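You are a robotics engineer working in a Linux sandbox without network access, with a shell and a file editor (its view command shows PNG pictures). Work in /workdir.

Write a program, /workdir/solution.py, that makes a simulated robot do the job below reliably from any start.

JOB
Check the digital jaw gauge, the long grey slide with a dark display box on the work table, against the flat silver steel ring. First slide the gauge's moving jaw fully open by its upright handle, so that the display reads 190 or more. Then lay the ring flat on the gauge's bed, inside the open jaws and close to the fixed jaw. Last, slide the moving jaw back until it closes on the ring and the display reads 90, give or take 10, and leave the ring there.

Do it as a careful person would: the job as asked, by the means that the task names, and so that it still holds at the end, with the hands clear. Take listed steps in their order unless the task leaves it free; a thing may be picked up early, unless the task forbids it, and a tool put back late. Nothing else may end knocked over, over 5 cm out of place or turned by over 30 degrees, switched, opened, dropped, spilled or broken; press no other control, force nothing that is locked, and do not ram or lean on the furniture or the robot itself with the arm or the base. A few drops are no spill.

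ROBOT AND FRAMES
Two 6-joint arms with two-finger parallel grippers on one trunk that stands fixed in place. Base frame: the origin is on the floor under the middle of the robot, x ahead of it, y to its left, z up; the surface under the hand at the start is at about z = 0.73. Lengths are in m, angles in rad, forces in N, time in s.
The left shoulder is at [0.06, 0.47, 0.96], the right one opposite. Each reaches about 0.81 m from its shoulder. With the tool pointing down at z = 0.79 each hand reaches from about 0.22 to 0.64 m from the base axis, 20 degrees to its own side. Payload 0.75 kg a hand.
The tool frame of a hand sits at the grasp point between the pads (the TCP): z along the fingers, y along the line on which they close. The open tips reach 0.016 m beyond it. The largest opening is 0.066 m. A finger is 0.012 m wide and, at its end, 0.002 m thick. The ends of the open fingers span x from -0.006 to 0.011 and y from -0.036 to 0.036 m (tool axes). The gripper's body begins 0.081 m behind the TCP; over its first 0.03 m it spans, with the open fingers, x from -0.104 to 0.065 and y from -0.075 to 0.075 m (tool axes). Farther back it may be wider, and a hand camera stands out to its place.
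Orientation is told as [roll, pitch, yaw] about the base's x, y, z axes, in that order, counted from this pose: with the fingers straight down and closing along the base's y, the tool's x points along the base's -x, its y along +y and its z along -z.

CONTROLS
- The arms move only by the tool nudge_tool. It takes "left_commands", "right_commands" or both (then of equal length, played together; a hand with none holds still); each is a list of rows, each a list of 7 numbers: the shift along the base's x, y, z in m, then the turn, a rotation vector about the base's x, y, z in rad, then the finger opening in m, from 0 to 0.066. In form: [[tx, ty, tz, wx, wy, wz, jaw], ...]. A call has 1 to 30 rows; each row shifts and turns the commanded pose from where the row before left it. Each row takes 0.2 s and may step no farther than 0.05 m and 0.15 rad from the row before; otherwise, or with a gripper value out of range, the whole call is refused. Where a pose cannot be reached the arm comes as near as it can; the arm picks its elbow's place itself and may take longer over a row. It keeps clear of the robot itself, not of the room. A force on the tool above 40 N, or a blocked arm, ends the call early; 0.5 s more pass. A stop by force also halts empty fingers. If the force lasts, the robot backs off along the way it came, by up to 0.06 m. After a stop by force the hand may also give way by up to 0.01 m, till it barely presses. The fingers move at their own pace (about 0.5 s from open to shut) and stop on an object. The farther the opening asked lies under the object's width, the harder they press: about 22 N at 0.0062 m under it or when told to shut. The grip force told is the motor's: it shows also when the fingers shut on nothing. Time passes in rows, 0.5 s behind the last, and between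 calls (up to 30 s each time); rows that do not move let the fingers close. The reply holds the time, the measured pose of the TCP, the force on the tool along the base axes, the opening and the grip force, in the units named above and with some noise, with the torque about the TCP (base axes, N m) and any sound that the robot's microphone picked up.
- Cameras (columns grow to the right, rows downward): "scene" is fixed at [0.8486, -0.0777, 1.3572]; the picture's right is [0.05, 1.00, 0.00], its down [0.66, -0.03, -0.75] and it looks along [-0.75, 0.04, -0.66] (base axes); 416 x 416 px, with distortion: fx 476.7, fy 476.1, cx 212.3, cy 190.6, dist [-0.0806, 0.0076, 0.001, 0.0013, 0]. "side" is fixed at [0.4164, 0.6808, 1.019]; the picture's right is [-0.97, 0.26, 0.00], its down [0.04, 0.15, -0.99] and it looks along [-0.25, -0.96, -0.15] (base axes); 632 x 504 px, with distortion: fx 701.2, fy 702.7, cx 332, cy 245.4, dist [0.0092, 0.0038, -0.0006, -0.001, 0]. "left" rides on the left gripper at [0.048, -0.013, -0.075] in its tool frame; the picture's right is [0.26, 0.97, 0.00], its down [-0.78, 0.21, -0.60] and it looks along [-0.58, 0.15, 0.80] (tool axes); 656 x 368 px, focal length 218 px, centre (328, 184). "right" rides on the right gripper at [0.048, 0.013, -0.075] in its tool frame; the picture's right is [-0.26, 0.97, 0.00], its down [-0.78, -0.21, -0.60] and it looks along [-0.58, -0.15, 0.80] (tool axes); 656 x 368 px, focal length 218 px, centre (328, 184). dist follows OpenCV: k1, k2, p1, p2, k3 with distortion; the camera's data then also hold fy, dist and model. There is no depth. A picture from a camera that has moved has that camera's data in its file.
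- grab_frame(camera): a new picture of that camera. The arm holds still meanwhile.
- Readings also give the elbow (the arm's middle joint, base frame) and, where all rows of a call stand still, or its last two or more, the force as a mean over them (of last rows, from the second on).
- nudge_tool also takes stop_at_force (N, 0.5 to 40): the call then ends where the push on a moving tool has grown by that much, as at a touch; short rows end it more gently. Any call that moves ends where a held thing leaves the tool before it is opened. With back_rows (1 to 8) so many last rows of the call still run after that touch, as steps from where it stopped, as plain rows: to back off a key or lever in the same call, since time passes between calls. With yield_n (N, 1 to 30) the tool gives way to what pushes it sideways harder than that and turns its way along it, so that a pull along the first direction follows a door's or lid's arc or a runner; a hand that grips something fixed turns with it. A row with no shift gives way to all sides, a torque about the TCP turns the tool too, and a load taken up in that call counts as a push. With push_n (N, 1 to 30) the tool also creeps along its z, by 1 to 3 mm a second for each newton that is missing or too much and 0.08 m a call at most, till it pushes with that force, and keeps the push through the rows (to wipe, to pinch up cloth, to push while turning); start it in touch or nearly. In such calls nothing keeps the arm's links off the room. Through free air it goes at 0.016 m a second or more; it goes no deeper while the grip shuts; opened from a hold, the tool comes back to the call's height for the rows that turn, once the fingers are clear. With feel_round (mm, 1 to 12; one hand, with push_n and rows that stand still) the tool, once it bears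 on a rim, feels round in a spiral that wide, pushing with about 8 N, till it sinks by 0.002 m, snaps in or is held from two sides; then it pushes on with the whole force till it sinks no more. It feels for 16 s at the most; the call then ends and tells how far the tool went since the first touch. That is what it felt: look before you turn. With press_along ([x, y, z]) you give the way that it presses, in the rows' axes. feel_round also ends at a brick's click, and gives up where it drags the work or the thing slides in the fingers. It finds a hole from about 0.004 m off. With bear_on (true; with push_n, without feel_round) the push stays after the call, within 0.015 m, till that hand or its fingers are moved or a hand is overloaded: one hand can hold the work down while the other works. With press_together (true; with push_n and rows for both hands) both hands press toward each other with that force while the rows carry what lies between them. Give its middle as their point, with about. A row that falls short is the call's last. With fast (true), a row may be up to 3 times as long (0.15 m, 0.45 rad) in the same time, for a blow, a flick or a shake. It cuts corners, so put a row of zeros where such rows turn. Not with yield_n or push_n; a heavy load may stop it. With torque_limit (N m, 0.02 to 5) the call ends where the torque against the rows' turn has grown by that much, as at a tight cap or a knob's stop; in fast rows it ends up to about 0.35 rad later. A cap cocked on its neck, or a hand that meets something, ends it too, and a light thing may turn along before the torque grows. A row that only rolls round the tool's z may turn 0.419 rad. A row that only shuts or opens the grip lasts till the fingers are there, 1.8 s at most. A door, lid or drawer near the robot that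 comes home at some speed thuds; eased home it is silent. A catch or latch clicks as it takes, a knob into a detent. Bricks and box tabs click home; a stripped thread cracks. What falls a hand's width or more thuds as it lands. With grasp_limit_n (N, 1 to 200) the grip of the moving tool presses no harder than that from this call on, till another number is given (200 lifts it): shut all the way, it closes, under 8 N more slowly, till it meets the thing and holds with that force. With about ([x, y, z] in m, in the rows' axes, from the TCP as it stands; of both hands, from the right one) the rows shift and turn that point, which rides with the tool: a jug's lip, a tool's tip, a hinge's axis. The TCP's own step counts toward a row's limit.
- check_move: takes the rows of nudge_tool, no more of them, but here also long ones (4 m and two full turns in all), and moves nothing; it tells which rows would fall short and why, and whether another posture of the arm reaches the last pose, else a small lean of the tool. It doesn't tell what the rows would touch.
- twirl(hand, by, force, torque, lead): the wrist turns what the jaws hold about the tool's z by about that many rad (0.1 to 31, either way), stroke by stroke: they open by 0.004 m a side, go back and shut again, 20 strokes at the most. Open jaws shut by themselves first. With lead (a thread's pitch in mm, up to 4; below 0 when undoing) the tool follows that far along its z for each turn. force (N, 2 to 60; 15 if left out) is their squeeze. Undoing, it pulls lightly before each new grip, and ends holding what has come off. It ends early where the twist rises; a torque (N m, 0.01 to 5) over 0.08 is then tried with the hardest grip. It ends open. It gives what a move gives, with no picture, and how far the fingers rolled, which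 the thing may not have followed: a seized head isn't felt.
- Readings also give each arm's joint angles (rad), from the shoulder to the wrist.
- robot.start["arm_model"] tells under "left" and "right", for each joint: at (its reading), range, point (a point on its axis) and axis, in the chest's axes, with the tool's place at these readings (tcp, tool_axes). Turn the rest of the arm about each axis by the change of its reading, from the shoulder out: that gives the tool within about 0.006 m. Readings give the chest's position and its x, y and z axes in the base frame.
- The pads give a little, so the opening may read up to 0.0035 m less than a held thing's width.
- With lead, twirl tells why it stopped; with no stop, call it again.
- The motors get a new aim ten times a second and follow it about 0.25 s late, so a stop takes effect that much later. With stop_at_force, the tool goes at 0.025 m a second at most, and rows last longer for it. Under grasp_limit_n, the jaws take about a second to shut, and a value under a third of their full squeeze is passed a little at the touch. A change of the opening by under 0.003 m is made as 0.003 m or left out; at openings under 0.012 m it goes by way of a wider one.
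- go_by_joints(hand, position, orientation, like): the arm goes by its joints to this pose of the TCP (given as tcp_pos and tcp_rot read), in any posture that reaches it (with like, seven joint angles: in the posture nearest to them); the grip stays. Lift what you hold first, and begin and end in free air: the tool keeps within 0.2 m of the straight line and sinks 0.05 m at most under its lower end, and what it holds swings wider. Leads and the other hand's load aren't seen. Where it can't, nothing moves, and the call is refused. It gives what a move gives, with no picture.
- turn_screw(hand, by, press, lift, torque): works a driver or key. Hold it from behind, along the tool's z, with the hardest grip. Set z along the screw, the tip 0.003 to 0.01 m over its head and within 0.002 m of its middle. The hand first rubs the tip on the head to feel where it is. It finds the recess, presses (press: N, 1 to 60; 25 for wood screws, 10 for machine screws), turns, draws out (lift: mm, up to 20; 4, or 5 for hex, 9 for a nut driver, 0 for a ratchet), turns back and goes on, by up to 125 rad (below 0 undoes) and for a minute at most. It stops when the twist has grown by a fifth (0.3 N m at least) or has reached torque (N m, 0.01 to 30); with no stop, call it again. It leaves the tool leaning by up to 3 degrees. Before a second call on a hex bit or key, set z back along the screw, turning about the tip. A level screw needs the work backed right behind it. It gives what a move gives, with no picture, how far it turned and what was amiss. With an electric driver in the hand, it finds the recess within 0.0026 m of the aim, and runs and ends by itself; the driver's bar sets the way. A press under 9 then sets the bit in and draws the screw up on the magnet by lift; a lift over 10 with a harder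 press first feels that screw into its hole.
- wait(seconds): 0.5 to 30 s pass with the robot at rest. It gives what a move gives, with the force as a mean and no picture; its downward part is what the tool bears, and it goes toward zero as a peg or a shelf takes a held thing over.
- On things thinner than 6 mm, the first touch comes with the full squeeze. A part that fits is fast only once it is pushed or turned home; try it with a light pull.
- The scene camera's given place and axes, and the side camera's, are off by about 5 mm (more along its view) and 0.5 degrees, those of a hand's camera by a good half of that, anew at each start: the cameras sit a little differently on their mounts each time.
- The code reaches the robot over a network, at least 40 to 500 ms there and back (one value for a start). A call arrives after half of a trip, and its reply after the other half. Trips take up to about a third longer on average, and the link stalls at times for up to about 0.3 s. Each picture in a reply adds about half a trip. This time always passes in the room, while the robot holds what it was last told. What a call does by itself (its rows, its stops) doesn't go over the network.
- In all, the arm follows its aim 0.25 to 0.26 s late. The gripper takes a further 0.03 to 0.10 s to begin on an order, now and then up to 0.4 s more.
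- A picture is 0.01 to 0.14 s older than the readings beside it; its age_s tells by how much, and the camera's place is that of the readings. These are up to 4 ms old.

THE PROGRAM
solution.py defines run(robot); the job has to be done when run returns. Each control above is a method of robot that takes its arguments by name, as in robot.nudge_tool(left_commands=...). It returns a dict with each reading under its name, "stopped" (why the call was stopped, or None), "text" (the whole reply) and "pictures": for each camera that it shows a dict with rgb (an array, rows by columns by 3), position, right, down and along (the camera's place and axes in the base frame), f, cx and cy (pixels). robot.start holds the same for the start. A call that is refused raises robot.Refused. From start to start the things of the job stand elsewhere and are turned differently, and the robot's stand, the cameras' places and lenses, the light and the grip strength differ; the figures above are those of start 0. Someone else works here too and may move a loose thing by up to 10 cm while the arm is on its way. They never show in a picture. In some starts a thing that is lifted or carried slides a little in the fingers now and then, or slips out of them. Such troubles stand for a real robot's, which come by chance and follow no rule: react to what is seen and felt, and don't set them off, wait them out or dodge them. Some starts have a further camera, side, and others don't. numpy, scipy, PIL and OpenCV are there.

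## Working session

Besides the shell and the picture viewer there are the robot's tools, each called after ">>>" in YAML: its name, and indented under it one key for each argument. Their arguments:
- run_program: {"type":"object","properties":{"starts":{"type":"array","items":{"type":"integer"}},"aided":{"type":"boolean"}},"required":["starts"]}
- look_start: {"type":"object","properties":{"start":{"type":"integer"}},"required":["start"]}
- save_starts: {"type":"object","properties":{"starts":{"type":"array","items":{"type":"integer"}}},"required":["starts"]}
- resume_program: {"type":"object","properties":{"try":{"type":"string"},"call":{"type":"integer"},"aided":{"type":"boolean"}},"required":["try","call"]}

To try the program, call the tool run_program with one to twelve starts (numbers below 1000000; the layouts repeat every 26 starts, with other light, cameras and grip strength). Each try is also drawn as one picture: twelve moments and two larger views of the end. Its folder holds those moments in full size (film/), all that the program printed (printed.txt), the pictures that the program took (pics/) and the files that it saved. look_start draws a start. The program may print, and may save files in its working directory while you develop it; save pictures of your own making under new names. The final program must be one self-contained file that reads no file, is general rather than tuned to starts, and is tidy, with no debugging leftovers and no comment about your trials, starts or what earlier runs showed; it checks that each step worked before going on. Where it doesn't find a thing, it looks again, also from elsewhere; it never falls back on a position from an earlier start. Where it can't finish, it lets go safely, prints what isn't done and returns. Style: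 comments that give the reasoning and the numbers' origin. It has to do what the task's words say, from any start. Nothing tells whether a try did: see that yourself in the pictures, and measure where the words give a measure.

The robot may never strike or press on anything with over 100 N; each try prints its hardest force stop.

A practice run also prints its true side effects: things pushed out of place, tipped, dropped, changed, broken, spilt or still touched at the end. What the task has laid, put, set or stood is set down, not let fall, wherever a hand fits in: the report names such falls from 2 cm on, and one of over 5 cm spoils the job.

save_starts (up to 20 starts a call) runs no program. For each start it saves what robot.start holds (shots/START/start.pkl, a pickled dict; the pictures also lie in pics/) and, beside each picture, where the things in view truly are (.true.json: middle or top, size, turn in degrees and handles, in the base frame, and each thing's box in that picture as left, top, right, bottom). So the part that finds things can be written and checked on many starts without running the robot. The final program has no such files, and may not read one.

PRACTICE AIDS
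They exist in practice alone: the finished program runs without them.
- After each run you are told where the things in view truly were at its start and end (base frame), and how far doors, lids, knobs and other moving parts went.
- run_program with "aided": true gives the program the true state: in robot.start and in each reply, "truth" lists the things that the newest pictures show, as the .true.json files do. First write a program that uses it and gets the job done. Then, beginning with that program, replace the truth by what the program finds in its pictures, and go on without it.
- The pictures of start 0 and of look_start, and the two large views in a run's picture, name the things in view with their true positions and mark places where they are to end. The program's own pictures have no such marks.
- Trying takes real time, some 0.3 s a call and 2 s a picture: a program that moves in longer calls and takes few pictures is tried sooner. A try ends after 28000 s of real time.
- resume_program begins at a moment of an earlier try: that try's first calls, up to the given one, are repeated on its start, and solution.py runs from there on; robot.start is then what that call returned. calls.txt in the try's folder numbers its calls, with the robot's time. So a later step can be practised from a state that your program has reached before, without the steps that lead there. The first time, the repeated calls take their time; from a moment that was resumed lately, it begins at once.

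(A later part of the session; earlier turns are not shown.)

```bash
cd /workdir && ls dev && wc -l dev/p*.py && cat dev/p4_job.py
```

```text
a.png
b.png
build.py
clean.py
common.py
drop.py
e1.py
e2.py
ed.py
exp.py
fing.pkl
fing.py
fing0.py
g.sh
geo.py
lib0.py
ov0.png
ov1.png
ov2.png
ov2.py
overview.py
p1_vision.py
p2_arm.py
p3_plan.py
p4_job.py
scenes.pkl
sheet.py
shim.py
sol.py
t1.py
t10.py
t11.py
t12.py
t13.py
t14.py
t15.py
t16.py
t17.py
t18.py
t19.py
t2.py
t20.py
t21.py
t22.py
t23.py
t24.py
t25.py
t26.py
t3.py
t4.py
t5.py
t6.py
t7.py
t8.py
t9.py
v1.py
  474 dev/p1_vision.py
  289 dev/p2_arm.py
  160 dev/p3_plan.py
  351 dev/p4_job.py
 1274 total


# ---------------------------------------------------------------------------------- the job

FAST, STEADY, SLOW = 0.03, 0.015, 0.006  # m a row: in free air, with the ring, close to things
CLOSED_GAP = 2 * RING_OUTER
# The middle of the laid ring's top in the gauge's frame: 10 mm from the fixed jaw, 13 from the display box.
LAID = np.array([RING_OUTER + 0.01, -0.002, RING_HEIGHT])


class Job:
    def __init__(self, robot):
        self.robot = robot
        self.arms = []
        self.arms += [Arm(robot, name, self.arms) for name in ("left", "right")]
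        self.gauge = self.gap = self.ring = None
        self.gap_doubt = 0.003  # how far the gap may be off
        self.held = None  # the ring in the tool frame of the hand that carries it
        self.opened = self.laid = self.fallen = False
        self.ring_slides = 0

    # -------------------------------------------------------------------------- looking

    def register(self, view, pivot, shift, twist):
        """Corrects a view's pose by the gauge in it and measures the gap; tells if that worked."""
        outline = gauge_outline(self.gauge, self.gap, view.pose.p)
        if self.ring:
            outline = outline[~hidden(outline[:, :3], view.pose.p, [ring_solid(self.ring)])]
        found = fit(view, outline, pivot, np.r_[3 * [shift], 3 * [twist], self.gap_doubt], self.gauge.R[:, 0])
        dbg("  register q %.2f n %d" % (quality(found.hits, 80), np.isfinite(found.hits).sum()), "move", mm(found.motion.out(pivot) - pivot), mm(turn_vector(found.motion.R)), "gap", self.gap and mm(self.gap + found.slide), truth(self.gauge))  # DBG
        if quality(found.hits, 80) < 0.42:
            return False
        view.pose = found.motion.inverse().times(view.pose)
        if self.gap is not None:
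            self.gap += found.slide
        return True

    def see_gauge(self, arm):
        """A view from the hand; where it shows enough of the gauge, that corrects the arm's pose."""
        view, doubt = arm.look(), arm.doubt()
        if self.register(view, arm.pose.p, 0.009 * doubt, 0.05 * doubt):
            arm.correct(view.pose)
            view.pose = arm.pose.times(arm.mount)
            dbg("  offsets", mm(arm.offsets), "tcp in gauge", mm(self.gauge.into(arm.pose.p)))  # DBG
        return view

    def align_on_gauge(self, arm):
        self.see_gauge(arm)
        if arm.doubt() > 0.6:
            raise Setback(f"the {arm.name} camera does not show the gauge")

    def ring_near(self, view, expected, least):
        """The ring in a view, looked for first closely and then more widely round the expected pose."""
        for shift, tilt in ((0.004, 0.04), (0.012, 0.15)):
            worth, ring = fit_ring(view, expected, self.gauge, self.gap, shift, tilt)
            dbg("  ring q %.2f" % worth, mm(self.gauge.into(ring.p)), "tilt", mm(ring.R[:2, 2]), "moved", mm(ring.p - expected.p), truth(self.gauge))  # DBG
            if worth > least:
                return ring
        return None

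    def align_on_ring(self, arm, view=None):
        """Close over the ring the camera shows little of the gauge, so the ring tells where the hand is."""
        view = view or arm.look()
        ring = self.ring_near(view, self.ring, 0.5)
        # An arm that has seen the gauge is not 20 mm off.
        if ring is None or ring.apart(self.ring)[0] > 0.02:
            raise Setback("the ring is not where it was")
        arm.correct(self.ring.times(ring.inverse()).times(view.pose))

    def check_hold(self, arm):
        """Checks that the ring is in the fingers, and sees how it sits there: it may slide."""
        self.fallen = abs(arm.width - (RING_OUTER - RING_INNER)) > 0.006
        if self.fallen:
            arm.load = self.held = None
            raise Setback("the ring is not in the fingers")
        self.ring = arm.pose.times(self.held)
        view = self.see_gauge(arm) if self.ring.p[2] > self.gauge.p[2] + 0.012 else arm.look()
        # The fingers hide much of it. If too much, their opening has to do.
        expected = arm.pose.times(self.held)
        self.ring = self.ring_near(view, expected, 0.33) or expected
        self.held = arm.pose.inverse().times(self.ring)
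        dbg("  held", mm(self.held.p), mm(self.held.R[:, 2]), "w", mm(arm.width))  # DBG

    def overviews(self):
        """Views of the whole place, each with its doubt: the fixed camera's, then the hands' from above."""
        picture = self.robot.grab_frame(camera="scene")["pictures"]["scene"]
        yield View(picture, camera_pose(picture)), 0.5
        # The fingers leave a strip of the table in view, 0.2 m deep: the gauge's, then the one before it.
        for x, lean in ((0.44, 0.0), (0.33, -0.25)):
            for arm in self.arms:
                over = Pose(np.array([x, 0.15 * np.sign(arm.points[0, 1]), 1.0]), hand_axes(0.0, lean))
                arm.go(arm.within_reach(over), FAST, 0.02)
                view, doubt = arm.look(), 2 * arm.doubt()
                self.withdraw(arm)
                yield view, doubt

    def survey(self):
        """Finds the gap and the ring afresh, and at first the gauge; it is fixed to the table."""
        self.gap, self.gap_doubt, self.ring = None, 0.003, None
        for view, doubt in self.overviews():
            if self.gauge is None:
                worth, gauge = find_gauge(view)
                if worth < 0.45:
                    continue
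                self.gauge = gauge
            if not self.register(view, self.gauge.p, 0.009 * doubt, 0.02 * doubt):
                continue
            if self.gap is None:
                worth, gap = find_gap(view, self.gauge)
                dbg("survey gap q %.2f" % worth, mm(gap))  # DBG
                if worth < 0.35:
                    continue
                self.gap = gap
                self.register(view, self.gauge.p, 0.002, 0.005)
            worth, ring = find_ring(view, self.gauge, self.gap)
            dbg("survey ring q %.2f" % worth, ring and mm(self.gauge.into(ring.p)), ring and ring.p, "tilt", ring and mm(ring.R[:2, 2]), "gap", mm(self.gap), truth(self.gauge))  # DBG
            if worth > 0.45:  # steel on steel in bright light shows only half its outline
                self.ring = settled(ring, self.gauge, view.pose.p)
                return
        raise Setback("the gauge or the ring is not to be seen")

    # -------------------------------------------------------------------------- moving

    def approach(self, arm, target, look, distances, about=TCP):
        """Closes in on target(0) by stages, and leaves each only when a picture shows the hand in line."""
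        for distance in distances:
            for _ in range(4):
                arm.go(target(distance), SLOW if distance < 0.035 else STEADY, 0.0015 + 0.02 * distance, about)
                look(arm)
                miss = np.linalg.norm(arm.pose.out(about) - target(distance).out(about))
                dbg("stage", distance, "miss", mm(arm.pose.out(about) - target(distance).out(about)), mm(arm.pose.apart(target(distance))[1]))  # DBG
                if miss < 0.003 + 0.03 * distance:
                    break
            else:
                raise Setback(f"the {arm.name} hand does not come into line")

    def withdraw(self, arm):
        """Lets go, draws the hand back the way it came, and parks it in front of its shoulder."""
        if arm.load is not None:
            self.set_down(arm)
        if arm.opening < arm.width - 0.003:
            arm.set_opening(min(arm.width + 0.025, FULLY_OPEN))
        self.held = None
        if arm.pose.p[2] < SAFE_HEIGHT - 0.02:
            arm.go(arm.within_reach(backed(arm.pose, 0.045)), SLOW, touching=True)
            arm.go(arm.within_reach(aloft(arm.pose)), FAST)
        arm.opening = FULLY_OPEN
        parked = Pose(arm.points[1] + [0.24, 0, 0.09], HAND_DOWN)
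        if arm.pose.apart(parked)[0] > 0.03:
            arm.go(parked, FAST, 0.02)
        if arm.aim_is_guess:
            arm.fix_aim()

    def slide(self, goal):
        """Slides the jaw by its handle until it stops at goal, or as far as one grip reaches."""
        arm, axes, end = plan_stroke(self.arms, self.gauge, self.gap, goal)

        def grip(by):
            return backed(knob_grip(self.gauge, self.gap, axes), by)

        arm.go(arm.within_reach(aloft(grip(0))), FAST)
        self.align_on_gauge(arm)
        self.approach(arm, grip, self.align_on_gauge, (0.045, 0.0))
        arm.set_opening(0.0)
        if abs(arm.width - 2 * KNOB_RADIUS) > 0.006:
            raise Setback("the fingers have missed the handle")
        self.see_gauge(arm)

        sign, trail = np.sign(end - self.gap), 0.002
        for _ in range(10):
            before, start, force = self.gap, arm.pose, arm.force
            left = sign * (end - before)
            # Each leg starts where the hand is, so that no sideways strain builds up. It asks for
            # as much more as the soft arm trailed in the one before. The last legs are short,
            # and ask for 3 mm more, some 5 N, to meet the stop.
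            last = left < 0.02
            ask = max(trail + max(left, 0) + 0.003, 0.006) if last else trail + min(left - 0.012, 0.05)
            arm.go(start.shifted(sign * ask * self.gauge.R[:, 0]), SLOW if last else 0.01, touching=True)
            self.gap = np.clip(before + (arm.pose.p - start.p) @ self.gauge.R[:, 0], *sorted((before, goal)))
            self.see_gauge(arm)
            moved = sign * (self.gap - before)
            dbg("leg ask %.1f moved %.1f gap %.1f trail %.1f" % tuple(mm([ask, moved, self.gap, trail])), truth(self.gauge))  # DBG
            trail = np.clip(ask - moved, -0.005, 0.01)
            there = sign * (end - self.gap) < (0.0025 if end == goal else 0.01)
            # At the ring's size the jaw may still be pushing it along. It has closed on it
            # when it stalls, or when the push has grown by more than the joints' friction varies.
            loose = end == CLOSED_GAP and self.gap > end - 0.0005 and moved > 0.002 and arm.force < force + 5
            if last and there and not loose:
                break
        else:
            raise Setback("the jaw does not come to its stop")
        # The fingers open while the arm still leans that way, lest it draw the jaw back.
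        arm.opening = arm.width + 0.025
        arm.send(np.zeros((2, 6)))

    def holding(self, point, axes):
        """The hand's pose with the ring at this point: like axes, but tipped by up to 0.12 to level the ring."""
        tilt = turn_vector(tipped(axes @ self.held.R[:, 2]))
        axes = turn(-unit(tilt) * min(np.linalg.norm(tilt), 0.12)) @ axes
        return Pose(point - axes @ self.held.p, axes)

    def grip_ring(self, move, goal):
        arm = move.arm

        def grip(by):
            return backed(ring_grip(self.ring, move.pick, move.side), by)

        arm.opening = RING_OPENING
        if arm.angles_when_seen is None:
            # The ring alone does not tell how the hand is turned: look at the gauge first.
            arm.go(arm.within_reach(aloft(ring_grip(goal, move.place, move.side))), FAST)
            self.align_on_gauge(arm)
        arm.go(arm.within_reach(aloft(grip(0))), FAST)
        self.align_on_ring(arm, self.see_gauge(arm))
        self.approach(arm, grip, self.align_on_ring, (0.09, 0.04, 0.006))
        arm.go(grip(-0.001), SLOW, touching=True)
        arm.set_opening(0.0)
        self.held = arm.pose.inverse().times(self.ring)
        self.check_hold(arm)

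    def drag(self, arm, point, axes, within):
        """Slides the ring towards point over what it lies on, with a look every 0.05 m."""
        height = self.ring.p[2]
        for _ in range(3 + int(np.linalg.norm(point - self.ring.p) / 0.045)):
            way = (point - self.ring.p)[:2]
            dbg("drag", mm(way))  # DBG
            if np.linalg.norm(way) < within:
                return
            # The ring's friction holds the soft arm back by some 3 mm.
            to = self.ring.p[:2] + unit(way) * min(np.linalg.norm(way) + 0.003, 0.05)
            arm.go(self.holding(np.r_[to, height], axes), SLOW, about=self.held.p, touching=True)
            self.check_hold(arm)

    def headroom(self):
        """How far the ring may sink before it comes within 8 mm of a part of the gauge, or down on the bed."""
        u, v, z = self.gauge.into(self.ring.p)
        floor = 0.0
        for (u0, u1, v0, v1, _, top), at in ((FIXED_JAW, u), (DISPLAY_BOX, u), (MOVING_JAW, u - self.gap)):
            if np.hypot(max(u0 - at, at - u1, 0), max(v0 - v, v - v1, 0)) < RING_OUTER + 0.002:
                floor = max(floor, top + 0.008)
        return z - RING_HEIGHT - floor

    def carry(self, move):
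        """Lifts the ring over the display box and sets it down on the bed, with a look after each leg."""
        arm, goal, along = move.arm, move.to.p, self.gauge.R[:, 0]
        for _ in range(16):
            arm.load = self.held.p
            *aside, height = self.ring.p - goal
            dbg("carry", mm(self.gauge.into(self.ring.p) - LAID), "M %.2f" % arm.moment(arm.angles + arm.offsets, arm.load))  # DBG
            if np.linalg.norm(aside) < 0.03:
                if height < 0.012:
                    break
                if self.ring.R[:, 2] @ along > 0.15:  # tipped up by the fixed jaw: the hand is off
                    goal = move.to.p + 0.015 * along
                # The shoulder cannot draw the ring back up, so each correction comes with a step down.
                height -= np.clip(self.headroom(), 0, min(0.03, height - 0.007))
                # It passes the fixed jaw's top with 5 mm more to spare.
                point, axes, step = goal + height * UP + 0.005 * (height > 0.015) * along, move.place, SLOW
            elif height > CARRY_HEIGHT - 0.01:
                # The ring hides much of the gauge, so it is seen from two places. Both lie short
                # of the goal, since farther out the arm can always go.
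                short = 0.06 if np.linalg.norm(aside) > 0.1 else 0.012
                inwards = unit((arm.points[0] - goal) * [1, 1, 0])
                point, axes, step = goal + CARRY_HEIGHT * UP + short * inwards, move.place, STEADY
            else:
                # Just off the table at first, and out from under the slab.
                point, axes, step = self.ring.p + 0.012 * UP, move.pick, SLOW
                point[0] = max(point[0], SLAB[1] + RING_OUTER + 0.02)
                if self.ring.p[2] > TABLE + RING_HEIGHT + 0.005:
                    point[2] = goal[2] + CARRY_HEIGHT
            try:
                arm.go(self.holding(point, axes), step, 0.012, self.held.p)
            except Setback as setback:
                print("The carry was held up:", setback)
                self.check_hold(arm)
                arm.lift_limit -= 0.03  # the ring is still there, so it may have been too much for the shoulder
            else:
                self.check_hold(arm)
        else:
            raise Setback("the ring does not come into place")
        self.set_down(arm)
        self.check_hold(arm)
        self.drag(arm, goal, move.place, 0.007)

    def set_down(self, arm):
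        """Lowers the ring until the hand sinks no more. Aiming as for an empty hand passes its weight on."""
        arm.load = None
        for _ in range(15):
            before = arm.pose
            arm.go(before.shifted(-0.005 * UP), SLOW / 2, touching=True)
            dbg("set down", mm(arm.pose.p - before.p))  # DBG
            if arm.pose.p[2] > before.p[2] - 0.002:
                break

    def lay_ring(self):
        goal = Pose(self.gauge.out(LAID), np.eye(3))
        # The toll grows with each slide, lest the ring be pushed to and fro.
        move = next_move(self.arms, self.gauge, self.gap, self.ring, goal, 1 + 3 * self.ring_slides)
        within = 0.007 if lies_on_bed(self.ring, self.gauge) else 0.012
        self.gap_doubt = 0  # the jaw stays put, so it tells as much as the fixed parts
        self.grip_ring(move, goal)
        if move.lifted:
            self.carry(move)
        else:
            self.ring_slides += 1
            self.drag(move.arm, move.to.p, move.pick, within)

    # -------------------------------------------------------------------------- the order of steps

    def next_step(self):
        """Looks how things stand, with the hands clear, and does what is due; tells if all is done."""
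        for arm in self.arms:
            self.withdraw(arm)
        self.survey()
        is_open = self.gap > FULL_GAP - 0.005  # the task asks for 190 mm; the gap is seen to 3 mm
        self.opened = self.opened or is_open
        # The jaw will push the ring home, but not sideways: there it has to lie well within the jaws.
        u, v, _ = self.gauge.into(self.ring.p) - LAID
        in_place = lies_on_bed(self.ring, self.gauge) and abs(u) < 0.016 and abs(v) < 0.014
        self.laid = self.opened and in_place and not self.fallen  # one that fell there is laid anew
        if self.laid and self.gap < CLOSED_GAP + 0.0025:
            return True
        if self.laid:
            self.slide(CLOSED_GAP)
        elif is_open:
            self.lay_ring()
        else:
            self.slide(FULL_GAP)
        return False


def run(robot):
    job, setbacks = Job(robot), 0
    for _ in range(25):  # the job takes 4 to 8 steps; the rest are for setbacks
        try:
            if job.next_step():
                print(f"Done: the jaw is closed on the ring, at a gap of {1000 * job.gap:.0f} mm.")
                return
            setbacks = 0
        except Setback as setback:
            print("Looking again, since", setback)
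            setbacks += 1
            if setbacks == 8:  # in a row: more tries will not help
                break
    for arm in job.arms:
        try:
            job.withdraw(arm)
        except Setback as setback:
            print(f"The {arm.name} hand is not parked, since", setback)
    steps = ["opening the jaw", "laying the ring on the bed", "closing the jaw on the ring"]
    print("Not done:", ", ".join(steps[job.opened + job.laid:]))
```

```bash
cd /workdir && cat dev/p3_plan.py && cat dev/p2_arm.py
```

```text
# ---------------------------------------------------------------------------------- grips

SLAB = (-0.5, 0.177, -1, 1, 0.773, 0.833)  # the plate under the arms, base frame; it overhangs the table
# Other work stands round the gauge, up to 0.135 m tall. Only its own strip of the table is clear.
SURROUNDINGS = ((-1, -0.07, -1, 1, -1, 0.113), (0.36, 1, -1, 1, -1, 0.113), (-1, 1, -1, -0.16, -1, 0.113))
SAFE_HEIGHT = 0.93  # of the TCP: 0.05 m between the fingertips and all that
PAD = np.array([0.003, 0.0, 0.007])  # tool frame: the middle of the part of the pads that grips the ring
RING_OPENING = 0.045  # leaves 12 mm on each side of the ring's wall
# Gauge frame: clear table behind the display box and beside the open jaw, each near one shoulder.
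HAVENS = np.array([[0.03, 0.175, 0.0], [0.24, 0.135, 0.0]])
CARRY_HEIGHT = DISPLAY_BOX[5] + 0.02  # of the ring's underside over the bed
UNWORKABLE = 25.0  # the cost of a grip that sinks some 15 mm into a thing


def hand_points(opening):
    """Points all over the fingers and the front of the gripper's body, at most 0.02 m apart."""
    blade = FINGER_BODIES[0]
    finger = np.vstack([np.unique((blade[:, None] + blade).reshape(-1, 3) / 2, axis=0), FINGER_BODIES[1]])
    x, y = np.meshgrid(np.linspace(-0.104, 0.065, 10), np.linspace(-0.075, 0.075, 9))
    body = np.stack([x.ravel(), y.ravel(), np.full(x.size, -0.081)], -1)
    return np.vstack([finger_points(finger, opening, 1), finger_points(finger, opening, -1), body])


def crowding(poses, opening, gauge, gap, knob):
    """What it costs that the hand comes near things: 3 for a touch, 0.4 for 16 mm of air."""
    def cost(points, box):
        low, high = np.reshape(box, (3, 2)).T
        beyond = np.maximum(low - points, points - high)
        distance = np.linalg.norm(np.maximum(beyond, 0), axis=-1) + np.minimum(beyond.max(-1), 0)
        return 3 * np.exp(-distance.min(-1) / 0.008)

    points = poses.p[:, None] + hand_points(opening) @ poses.R.swapaxes(-1, -2)
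    local = gauge.into(points)
    by_jaw = local - np.multiply.outer(gap, [1, 0, 0])[..., None, :]
    # The fingertips may come down on the bed, so its top is taken 10 mm lower.
    fixed = (BED[:5] + (-0.01,), FIXED_JAW, DISPLAY_BOX) + SURROUNDINGS
    handle = (KNOB_U - KNOB_RADIUS, KNOB_U + KNOB_RADIUS, -KNOB_RADIUS, KNOB_RADIUS, 0, KNOB_Z[1])
    # The robot refuses to go near its own plate, so that counts threefold.
    return (3 * cost(points, SLAB) + sum(cost(local, box) for box in fixed) + cost(by_jaw, MOVING_JAW)
            + (cost(by_jaw, handle) if knob else 0))


def backed(pose, by):
    """The pose drawn back along the fingers; what they point at stays in the camera's view."""
    return Pose(pose.p - np.asarray(by)[..., None] * pose.R[..., 2], pose.R)


def aloft(pose):
    """The pose drawn back to the safe height."""
    return backed(pose, np.maximum(0, SAFE_HEIGHT - pose.p[..., 2]) / -pose.R[..., 2, 2])


def knob_grip(gauge, gap, axes):
    knob = gauge.out(np.multiply.outer(gap, [1, 0, 0]) + [KNOB_U, 0, np.mean(KNOB_Z)])
    return Pose(knob - PAD[0] * axes[..., 0], axes)


def ring_grip(ring, axes, side):
    """One finger in the bore and one outside, with the ring towards side (+1 or -1) of the tool's y.

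    The ring is wider than the hand opens. It hangs by the lever that the pads have on its wall,
    so the tips go down to 0.5 mm above its underside.
    """
    p = -side * (RING_OUTER + RING_INNER) / 2 * axes[..., 1] - axes @ PAD
    p[..., 2] = 0.0005 - RING_HEIGHT - (axes[..., 2, :] @ FINGER_OUTLINE[1:3].T).min(-1)
    return Pose(ring.out(p), ring.R @ axes)


def plan_stroke(arms, gauge, gap, goal):
    """The arm and the tool's axes for sliding the jaw, and the gap to which that grip can take it.

    The ends of the slide may lie at the edge of reach, so the fingers lean outwards,
    and where that is not enough, the other hand takes over on the way.
    """
    yaw, lean = (a.ravel() for a in np.meshgrid(np.radians(range(-100, 101, 10)), np.radians(range(0, 51, 5))))
    gaps = np.linspace(gap, goal, 7)
    axes, all_gaps = np.repeat(hand_axes(yaw, lean), len(gaps), 0), np.tile(gaps, len(yaw))
    grips = knob_grip(gauge, all_gaps, axes)
    shared = (crowding(grips, FULLY_OPEN, gauge, all_gaps, False) + (np.repeat(lean, len(gaps)) / 0.7) ** 2
              + 0.3 * (axes[:, :, 0] @ gauge.R[:, 0]) ** 2)  # pads that face along the slide need no friction
    costs = np.concatenate([shared + arm.strain(grips) + 0.2 * arm.strain(aloft(grips)) for arm in arms])
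    costs = costs.reshape(-1, len(gaps))
    up_to = np.maximum.accumulate(costs, 1)
    onwards = np.maximum.accumulate(costs[:, ::-1], 1)[:, ::-1]
    totals = up_to.min(0) + onwards.min(0)  # of two strokes, by the gap at which they meet
    totals[[0, -1]] = np.inf, up_to[:, -1].min()
    end = totals.argmin()
    if totals[end] > UNWORKABLE:
        raise Setback("the handle is out of reach")
    best = up_to[:, end].argmin()
    dbg("stroke", arms[best // len(yaw)].name, "yaw %.0f lean %.0f" % (np.degrees(yaw[best % len(yaw)]), np.degrees(lean[best % len(yaw)])), "to %.3f" % gaps[end], costs[best].round(1), totals.round(1))  # DBG
    return arms[best // len(yaw)], axes[best % len(yaw) * len(gaps)], gaps[end]


# pick and place: the tool's axes in the ring's frame; to: where the ring goes; lifted: else it is slid.
Move = namedtuple("Move", "cost arm side pick place to lifted")


def plan_ring(arms, gauge, gap, ring, goal, haven):
    """For stops from the ring to haven: the best slides to them, and the best carries on to goal.

    The ring is round, so the hand may turn it on the way; only the lean of the fingers has to stay.
    """
    yaw, lean = np.meshgrid(np.radians(range(-180, 180, 10)), np.radians(range(-25, 26, 5)))
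    axes = hand_axes(yaw.ravel(), lean.ravel())
    leaning = (lean.ravel() / 0.3) ** 2
    picks, places = np.nonzero(lean.reshape(-1, 1) == lean.ravel())
    way = (gauge.out(haven) - ring.p) * [1, 1, 0]
    stops = [ring.shifted(share * way) for share in np.linspace(0, 1, max(2, 1 + int(np.linalg.norm(way) / 0.03)))]

    carries, slides = [[] for _ in stops], [[] for _ in stops]
    for side in (1, -1):
        grips = [ring_grip(at, axes, side) for at in stops + [goal]]
        raised = [grip.shifted((goal.p[2] + CARRY_HEIGHT - at.p[2]) * UP) for grip, at in zip(grips, stops + [goal])]
        near = [sum(crowding(backed(grip, by), RING_OPENING, gauge, gap, True) for by in (0, 0.03)) for grip in grips]
        # From the top of the display box the ring needs next to no raising.
        load = None if ring.p[2] > goal.p[2] + 0.04 else [0, -side * (RING_OUTER + RING_INNER) / 2, 0]
        for arm in arms:
            gripping = [cost + arm.strain(grip) + 0.2 * arm.strain(aloft(grip)) for cost, grip in zip(near, grips)]
            placing = gripping[-1] + 0.3 * arm.strain(raised[-1])
            rolls = [arm.solve(grip)[0][:, 5] for grip in grips]
            for k, stop in enumerate(stops):
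                costs = np.max(gripping[:k + 1], 0) + leaning
                a = costs.argmin()
                slides[k].append(Move(costs[a], arm, side, axes[a], axes[a], stop, False))

                lifting = gripping[k] + leaning + np.maximum(arm.strain(grips[k], load), arm.strain(raised[k], load))
                costs = lifting[picks] + placing[places] + 0.5 * (rolls[k][picks] - rolls[-1][places]) ** 2
                a = costs.argmin()
                carries[k].append(Move(costs[a], arm, side, axes[picks[a]], axes[places[a]], goal, True))
    return [[min(moves, key=lambda move: move.cost) for moves in kind] for kind in (slides, carries)]


def next_move(arms, gauge, gap, ring, goal, toll):
    """The best next move of the ring on its way to goal.

    Where it lies too far out to be lifted, it is first slid over the table towards a haven.
    That is worth while only where it eases the carry by more than its own cost and a toll.
    """
    options = []
    if lies_on_bed(ring, gauge):
        slides, _ = plan_ring(arms, gauge, gap, ring, goal, gauge.into(goal.p))
        options.append((0, slides[-1]))
    elif ring.p[2] > TABLE + RING_HEIGHT + 0.005:  # it has fallen onto something
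        _, carries = plan_ring(arms, gauge, gap, ring, goal, gauge.into(ring.p))
        options.append((0, carries[0]))
    else:
        for haven in HAVENS:
            slides, carries = plan_ring(arms, gauge, gap, ring, goal, haven)
            options.append((carries[0].cost, carries[0]))
            # Where no carry is any good yet, the longest slide is the best.
            options += [(toll + 0.7 * slide.cost + 0.3 * k + min(carry.cost, UNWORKABLE - 5 - k), slide)
                        for k, (slide, carry) in enumerate(zip(slides, carries)) if k]
    for c, o in options: dbg("option %.1f own %.1f" % (c, o.cost), o.arm.name, o.side, o.lifted, mm(gauge.into(o.to.p)), "lean %.0f yaw %.0f -> %.0f" % tuple(np.degrees([np.arcsin(o.pick[2, 0]), np.arctan2(-o.pick[0, 1], o.pick[1, 1]), np.arctan2(-o.place[0, 1], o.place[1, 1])])))  # DBG
    options = [(cost, move) for cost, move in options if move.cost < UNWORKABLE]
    if not options:
        raise Setback("there is no room to grip the ring")
    return min(options, key=lambda option: option[0])[1]


# ---------------------------------------------------------------------------------- arms

FULLY_OPEN = 0.066
HAND_DOWN = np.diag([-1.0, 1.0, -1.0])  # the tool's axes at roll, pitch and yaw 0
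TCP = np.zeros(3)

# A joint comes to rest short of its aim: by DROOP under the arm's own weight, by FRICTION against
# the way it last turned, and by GIVE for each N m of load. Measured as aim less reading, from the
# shoulder to the wrist; each arm refines the first two as it moves.
DROOP = np.array([0, -20, 3, 0, -7, 0]) / 1000
FRICTION = np.array([3, 21, 8, 3, 3, 4]) / 1000
GIVE = np.array([0, 1 / 180, 1 / 150, 0, 0, 0])

# The ring is near the payload. With it the shoulder can hold the arm anywhere, but raises it only
# up to a moment of 1.23 kg m (measured, with the masses in Arm.moment): about 0.52 m out.
LIFT_LIMIT = 1.21


class Setback(Exception):
    """A step did not work out."""


def hand_axes(yaw, lean):
    """Tool axes with the fingers leaning out of the vertical, about the line on which they close."""
    return Rotation.from_euler("yz", np.stack([-lean, yaw], -1)).as_matrix() @ HAND_DOWN


def difference(a, b):
    """The shift and the turn that take pose b to pose a."""
    return np.concatenate([a.p - b.p, turn_vector(a.R @ b.R.swapaxes(-1, -2))], -1)


class Arm:
    """One arm. Its poses are true ones: the readings plus joint offsets found with its camera."""

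    def __init__(self, robot, name, both):
        self.robot, self.name, self.both = robot, name, both
        start, model = robot.start, robot.start["arm_model"][name]
        chest = Pose(np.array(start["chest position"]), turn(turn_vector(np.array(start["chest axes"]).T)))
        self.joints = [j for j, (low, high) in enumerate(model["range"]) if high > low]
        self.at, self.limits, axes, points = (np.array(model[key])[self.joints]
                                              for key in ("at", "range", "axis", "point"))
        self.axes, self.points = unit(axes @ chest.R.T), chest.out(points)
        self.tool = chest.times(Pose(np.array(model["tcp"]), turn(turn_vector(np.array(model["tool_axes"]).T))))
        self.offsets, self.angles_when_seen = np.zeros(6), None
        self.droop, self.friction, self.way = DROOP, FRICTION, np.zeros(6)
        self.opening, self.lift_limit, self.stopped_at = FULLY_OPEN, LIFT_LIMIT, []
        self.load = None  # the ring's middle in the tool frame, while it hangs from the hand
        self.read(start)
        # The commanded pose is not told. It is summed up from the rows, and a guess after a stop.
        self.aim, self.aim_is_guess = self.forward(self.angles + DROOP / 2)[0], True

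        # The camera sits some mm off its given place; the outline of the fingers tells where.
        picture = start["pictures"][name]
        self.given_mount = self.mount = self.pose.inverse().times(camera_pose(picture))
        found = fit(View(picture, self.mount), finger_outline(self.width), self.mount.p,
                    np.array([0.003, 0.003, 0.004, 0.007, 0.007, 0.007, 0]))
        if quality(found.hits, 40) > 0.45:
            self.mount = found.motion.inverse().times(self.mount)

    def forward(self, angles):
        """The tool's pose at these joint angles (one set or rows of them), and its Jacobian."""
        R, t, axes, points = np.broadcast_to(np.eye(3), angles.shape[:-1] + (3, 3)), 0, [], []
        for axis, point, change in zip(self.axes, self.points, (angles - self.at).T):
            axes.append(R @ axis)
            points.append(R @ point + t)
            R = R @ turn(np.multiply.outer(change, axis))
            t = points[-1] - R @ point
        p = R @ self.tool.p + t
        rates = [np.concatenate([np.cross(axis, p - point), axis], -1) for axis, point in zip(axes, points)]
        return Pose(p, R @ self.tool.R), np.stack(rates, -1)

    def solve(self, pose, angles=None):
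        """Joint angles for a pose (or rows of them) by Newton's method, and whether they reach it."""
        if angles is None:
            # Begin at the model's posture, swung round to face the pose and rolled to its yaw.
            swing = bearing(pose.p - self.points[0]) - bearing(self.tool.p - self.points[0])
            roll = bearing(pose.R[..., 1]) - bearing(self.tool.R[:, 1]) - swing
            angles = self.at + self.axes[:, 2] * np.stack([swing, *[0 * swing] * 4, roll], -1)
        for _ in range(25):
            now, rates = self.forward(angles)
            miss = difference(pose, now)
            if np.abs(miss).max() < 1e-6:
                break
            back = rates.swapaxes(-1, -2)
            step = np.linalg.solve(back @ rates + 1e-5 * np.eye(6), back @ miss[..., None])[..., 0]
            angles = angles + step / np.maximum(1, np.abs(step).max(-1, keepdims=True) / 0.3)
        return (angles + np.pi) % (2 * np.pi) - np.pi, np.abs(miss).max(-1) < 1e-4

    def strain(self, poses, load=None):
        """What it costs to take these poses: about 1 where it gets awkward, endless out of reach.

        Near a straight elbow or wrist, joint friction reads as forces that trip the robot's stop.
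        With a load given, the shoulder must also be able to raise it.
        Postures like one in which the arm has been stopped are shunned.
        """
        angles, reached = self.solve(poses)
        excess = -np.inf if load is None else self.moment(angles, load) - self.lift_limit
        cost = np.exp(np.minimum(excess / 0.02 + 4.2, 9))  # 1 with 0.085 kg m to spare
        angles = angles - self.offsets
        room = np.minimum(angles - self.limits[:, 0], self.limits[:, 1] - angles).min(-1)
        cost += (np.exp((0.7 - angles[..., 2]) / 0.15) + np.exp((0.45 - angles[..., 4]) / 0.15)
                 + np.exp((0.2 - room) / 0.08) + 0.2 * angles[..., 3] ** 2)
        cost += sum(3 * np.exp(-((angles - at) ** 2).sum(-1) / 0.4 ** 2) for at in self.stopped_at)
        return np.where(reached, cost, np.inf)

    def moment(self, angles, load):
        """The moment on the shoulder in kg m, with the ring at load in the tool frame.

        The arm is reckoned as 0.85 kg at the elbow and 1.32 kg at 0.13 m behind the TCP.
        """
        pose, rates = self.forward(angles)
        outwards = (np.cross(rates[..., None, 3:, 1], UP) @ pose.R)[..., 0, :]
        lever = -rates[..., 2, 1]
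        return (0.85 * (lever + rates[..., 2, 2]) + 1.32 * (lever - 0.13 * outwards[..., 2])
                + RING_MASS * (lever + outwards @ load))

    def bearable(self, path):
        """The path with the load kept farther out wherever the shoulder could not raise it."""
        path, shoulder = path.copy(), self.angles[1]
        for angles in path:
            if angles[1] < shoulder:
                rates = self.forward(angles)[1]
                outwards = np.linalg.solve(rates, np.r_[np.cross(rates[3:, 1], UP), 0, 0, 0])
                farther = angles + outwards * (shoulder - angles[1]) / outwards[1]
                if self.moment(farther, self.load) > self.lift_limit:
                    angles[:] = farther
            shoulder = angles[1]
        return path

    @property
    def pose(self):
        return self.forward(self.angles + self.offsets)[0]

    def read(self, reply):
        axes = Rotation.from_euler("xyz", reply[self.name + "_tcp_rot"]).as_matrix() @ HAND_DOWN
        self.angles = self.solve(Pose(np.array(reply[self.name + "_tcp_pos"]), axes),
                                 np.array(reply[self.name + "_joint angles"])[self.joints])[0]
        self.width = reply[self.name + "_width"]
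        self.force = np.linalg.norm(reply[self.name + "_wrist_force"])

    def take(self, reply):
        """Takes in the reply to a move; one that has ended early is a setback."""
        for arm in self.both:
            arm.read(reply)
            if reply["stopped"]:  # then the robot aims both hands at about where they are
                arm.aim, arm.aim_is_guess, arm.way = arm.forward(arm.angles)[0], True, np.zeros(6)
        if "out of reach" in reply["text"]:  # the rows from there on were left out
            self.aim, self.aim_is_guess = self.likely_aim(), True
        if reply["stopped"] or "out of reach" in reply["text"]:
            raise Setback(reply["stopped"] or f"the {self.name} arm has fallen short")

    def send(self, rows):
        for first in range(0, len(rows), 30):  # so many rows fit in a call
            commands = [[*map(float, row), self.opening] for row in rows[first:first + 30]]
            try:
                reply = self.robot.nudge_tool(**{self.name + "_commands": commands})
            except self.robot.Refused as refusal:
                raise Setback(refusal) from refusal
            for row in np.array(commands):
                self.aim = Pose(self.aim.p + row[:3], turn(row[3:6]) @ self.aim.R)
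            self.take(reply)

    def likely_aim(self):
        return self.forward(self.angles + self.lag(self.angles, self.way))[0]

    def fix_aim(self):
        """Makes the guess true by commanding it outright. Only for a hand in free air."""
        aim, like = self.likely_aim(), np.zeros(7)
        like[self.joints] = self.angles
        orientation = Rotation.from_matrix(aim.R @ HAND_DOWN).as_euler("xyz")
        with suppress(self.robot.Refused):
            reply = self.robot.go_by_joints(hand=self.name, position=aim.p.tolist(),
                                            orientation=orientation.tolist(), like=like.tolist())
            self.aim, self.aim_is_guess = aim, False
            self.take(reply)

    def set_opening(self, opening):
        """Moves the fingers, with the arm aimed at where it is: then it neither scrapes nor springs off."""
        self.way = np.zeros(6)
        self.follow(self.angles[None], False)
        self.opening = opening
        self.send(np.zeros((2, 6)))

    def lag(self, angles, way):
        """By how much the joints stay short of their aim, having last turned this way."""
        weight = 0 if self.load is None else 9.81 * RING_MASS
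        return self.droop + way * self.friction + GIVE * weight * self.forward(angles)[1][2]

    def follow(self, path, learn):
        """Takes the joints through rows of readings, aiming past them by their lag.

        Tells how far the hand has stayed from the path's end; a turn of 0.01 counts as 1 mm.
        """
        if self.load is not None:
            path = self.bearable(path)
        at, way, last, rows = self.angles, self.way, self.aim, []
        for angles in path:
            turns = np.abs(angles - at) > 0.001
            at, way = np.where(turns, angles, at), np.where(turns, np.sign(angles - at), way)
            aim = self.forward(angles + self.lag(angles, way))[0]
            row, last = difference(aim, last), aim
            # A row may be 0.05 m and 0.15 rad long.
            parts = 1 + int(max(np.linalg.norm(row[:3]) / 0.048, np.linalg.norm(row[3:]) / 0.145))
            rows += parts * [row / parts]
        reversed_, self.way = way * self.way < 0, way
        try:
            self.send(rows + [np.zeros(6)])
        except Setback:
            if learn:  # in free air the posture is to blame
                self.stopped_at.append(self.angles)
            raise
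        short = path[-1] - self.angles
        dbg("   follow", self.name, len(rows), "way", way.astype(int), "short", mm(short), "fric", mm(self.friction), "droop", mm(self.droop), "err", mm(difference(self.forward(path[-1])[0], self.forward(self.angles)[0])), learn)  # DBG
        if learn and self.aim_is_guess:
            self.aim = self.likely_aim()
        elif learn:
            # Where a joint has turned about, half of what it fell short is put down to friction.
            # Under load the joints come to rest less evenly, so less is learnt from one move.
            short = np.clip(short, -0.02, 0.02) * (1 if self.load is None else 0.4)
            friction = np.clip(self.friction + reversed_ * way * short / 2, 0.5 * FRICTION, 2 * FRICTION)
            self.droop, self.friction = self.droop + short - way * (friction - self.friction), friction
        distance, angle = self.forward(self.angles)[0].apart(self.forward(path[-1])[0])
        return max(distance, angle / 10)

    def within_reach(self, pose):
        """The pose, drawn in towards the shoulder until the elbow is bent by 0.5 or as much as now."""
        shifts = np.arange(0, 0.15, 0.002)[:, None] * unit((self.points[0] - pose.p) * [1, 1, 0])
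        angles, reached = self.solve(Pose(pose.p + shifts, np.tile(pose.R, (len(shifts), 1, 1))))
        bent = angles[:, 2] >= min(0.5 + max(self.offsets[2], 0), self.angles[2] + self.offsets[2])
        return pose.shifted(shifts[np.argmax(reached & bent)])

    def line(self, first, goal, step, about):
        """Rows of joint angles that take the tool's point about straight from first to goal."""
        start = self.forward(first)[0]
        last, reached = self.solve(goal)
        if not reached:
            raise Setback(f"the {self.name} arm cannot reach")
        # The hand turns the way that the wrist's range allows, which may be the long way round.
        spin = (last - first)[[0, 5]] @ self.axes[[0, 5], 2] * UP
        rest = turn_vector(turn(-spin) @ goal.R @ start.R.T)
        shift = goal.out(about) - start.out(about)
        count = 1 + int(max(np.linalg.norm(shift), np.linalg.norm(spin + rest) / 5) / step)
        share = np.arange(1, count + 1)[:, None] / count
        axes = turn(share * spin) @ turn(share * rest) @ start.R
        poses = Pose(start.out(about) + share * shift - axes @ about, axes)
        return self.solve(poses, first + share * (last - first))[0]

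    def go(self, goal, step, within=0.008, about=TCP, touching=False):
        """Takes the tool's point about along a straight line, by step a row, to within so much of goal.

        A hand that is touching something is not corrected, as that would only press harder.
        """
        path = self.line(self.angles + self.offsets, goal, step, about) - self.offsets
        miss = self.follow(path, not touching)
        for _ in range(0 if touching else 3):
            if miss > within:
                miss = self.follow(path[-1:], True)

    def look(self):
        """A new picture from the hand, with the fingers left out."""
        picture = self.robot.grab_frame(camera=self.name)["pictures"][self.name]
        self.angles = self.solve(camera_pose(picture).times(self.given_mount.inverse()), self.angles)[0]
        pose = self.pose
        view = View(picture, pose.times(self.mount))
        for body in FINGER_BODIES:
            for side in (1, -1):
                view.cover(pose.out(finger_points(body, self.width, side)))
        return view

    def doubt(self):
        """How far the pose may be off, as a share of what the task gives: it grows with each move."""
        if self.angles_when_seen is None:
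            return 1.0
        return min(1.0, 0.3 + np.abs(self.angles - self.angles_when_seen).max())

    def correct(self, camera):
        """Takes up where the hand's camera has been seen to be."""
        true = camera.times(self.mount.inverse())
        weights = np.array([1, 1, 1, 0.2, 0.2, 0.2])
        for _ in range(3):
            pose, rates = self.forward(self.angles + self.offsets)
            rates = weights[:, None] * rates
            # Damped, lest a small error in a nearly straight arm be taken for a large offset.
            self.offsets = self.offsets + np.linalg.solve(
                rates.T @ rates + 0.03 ** 2 * np.eye(6), rates.T @ (weights * difference(true, pose)))
        self.angles_when_seen = self.angles
```

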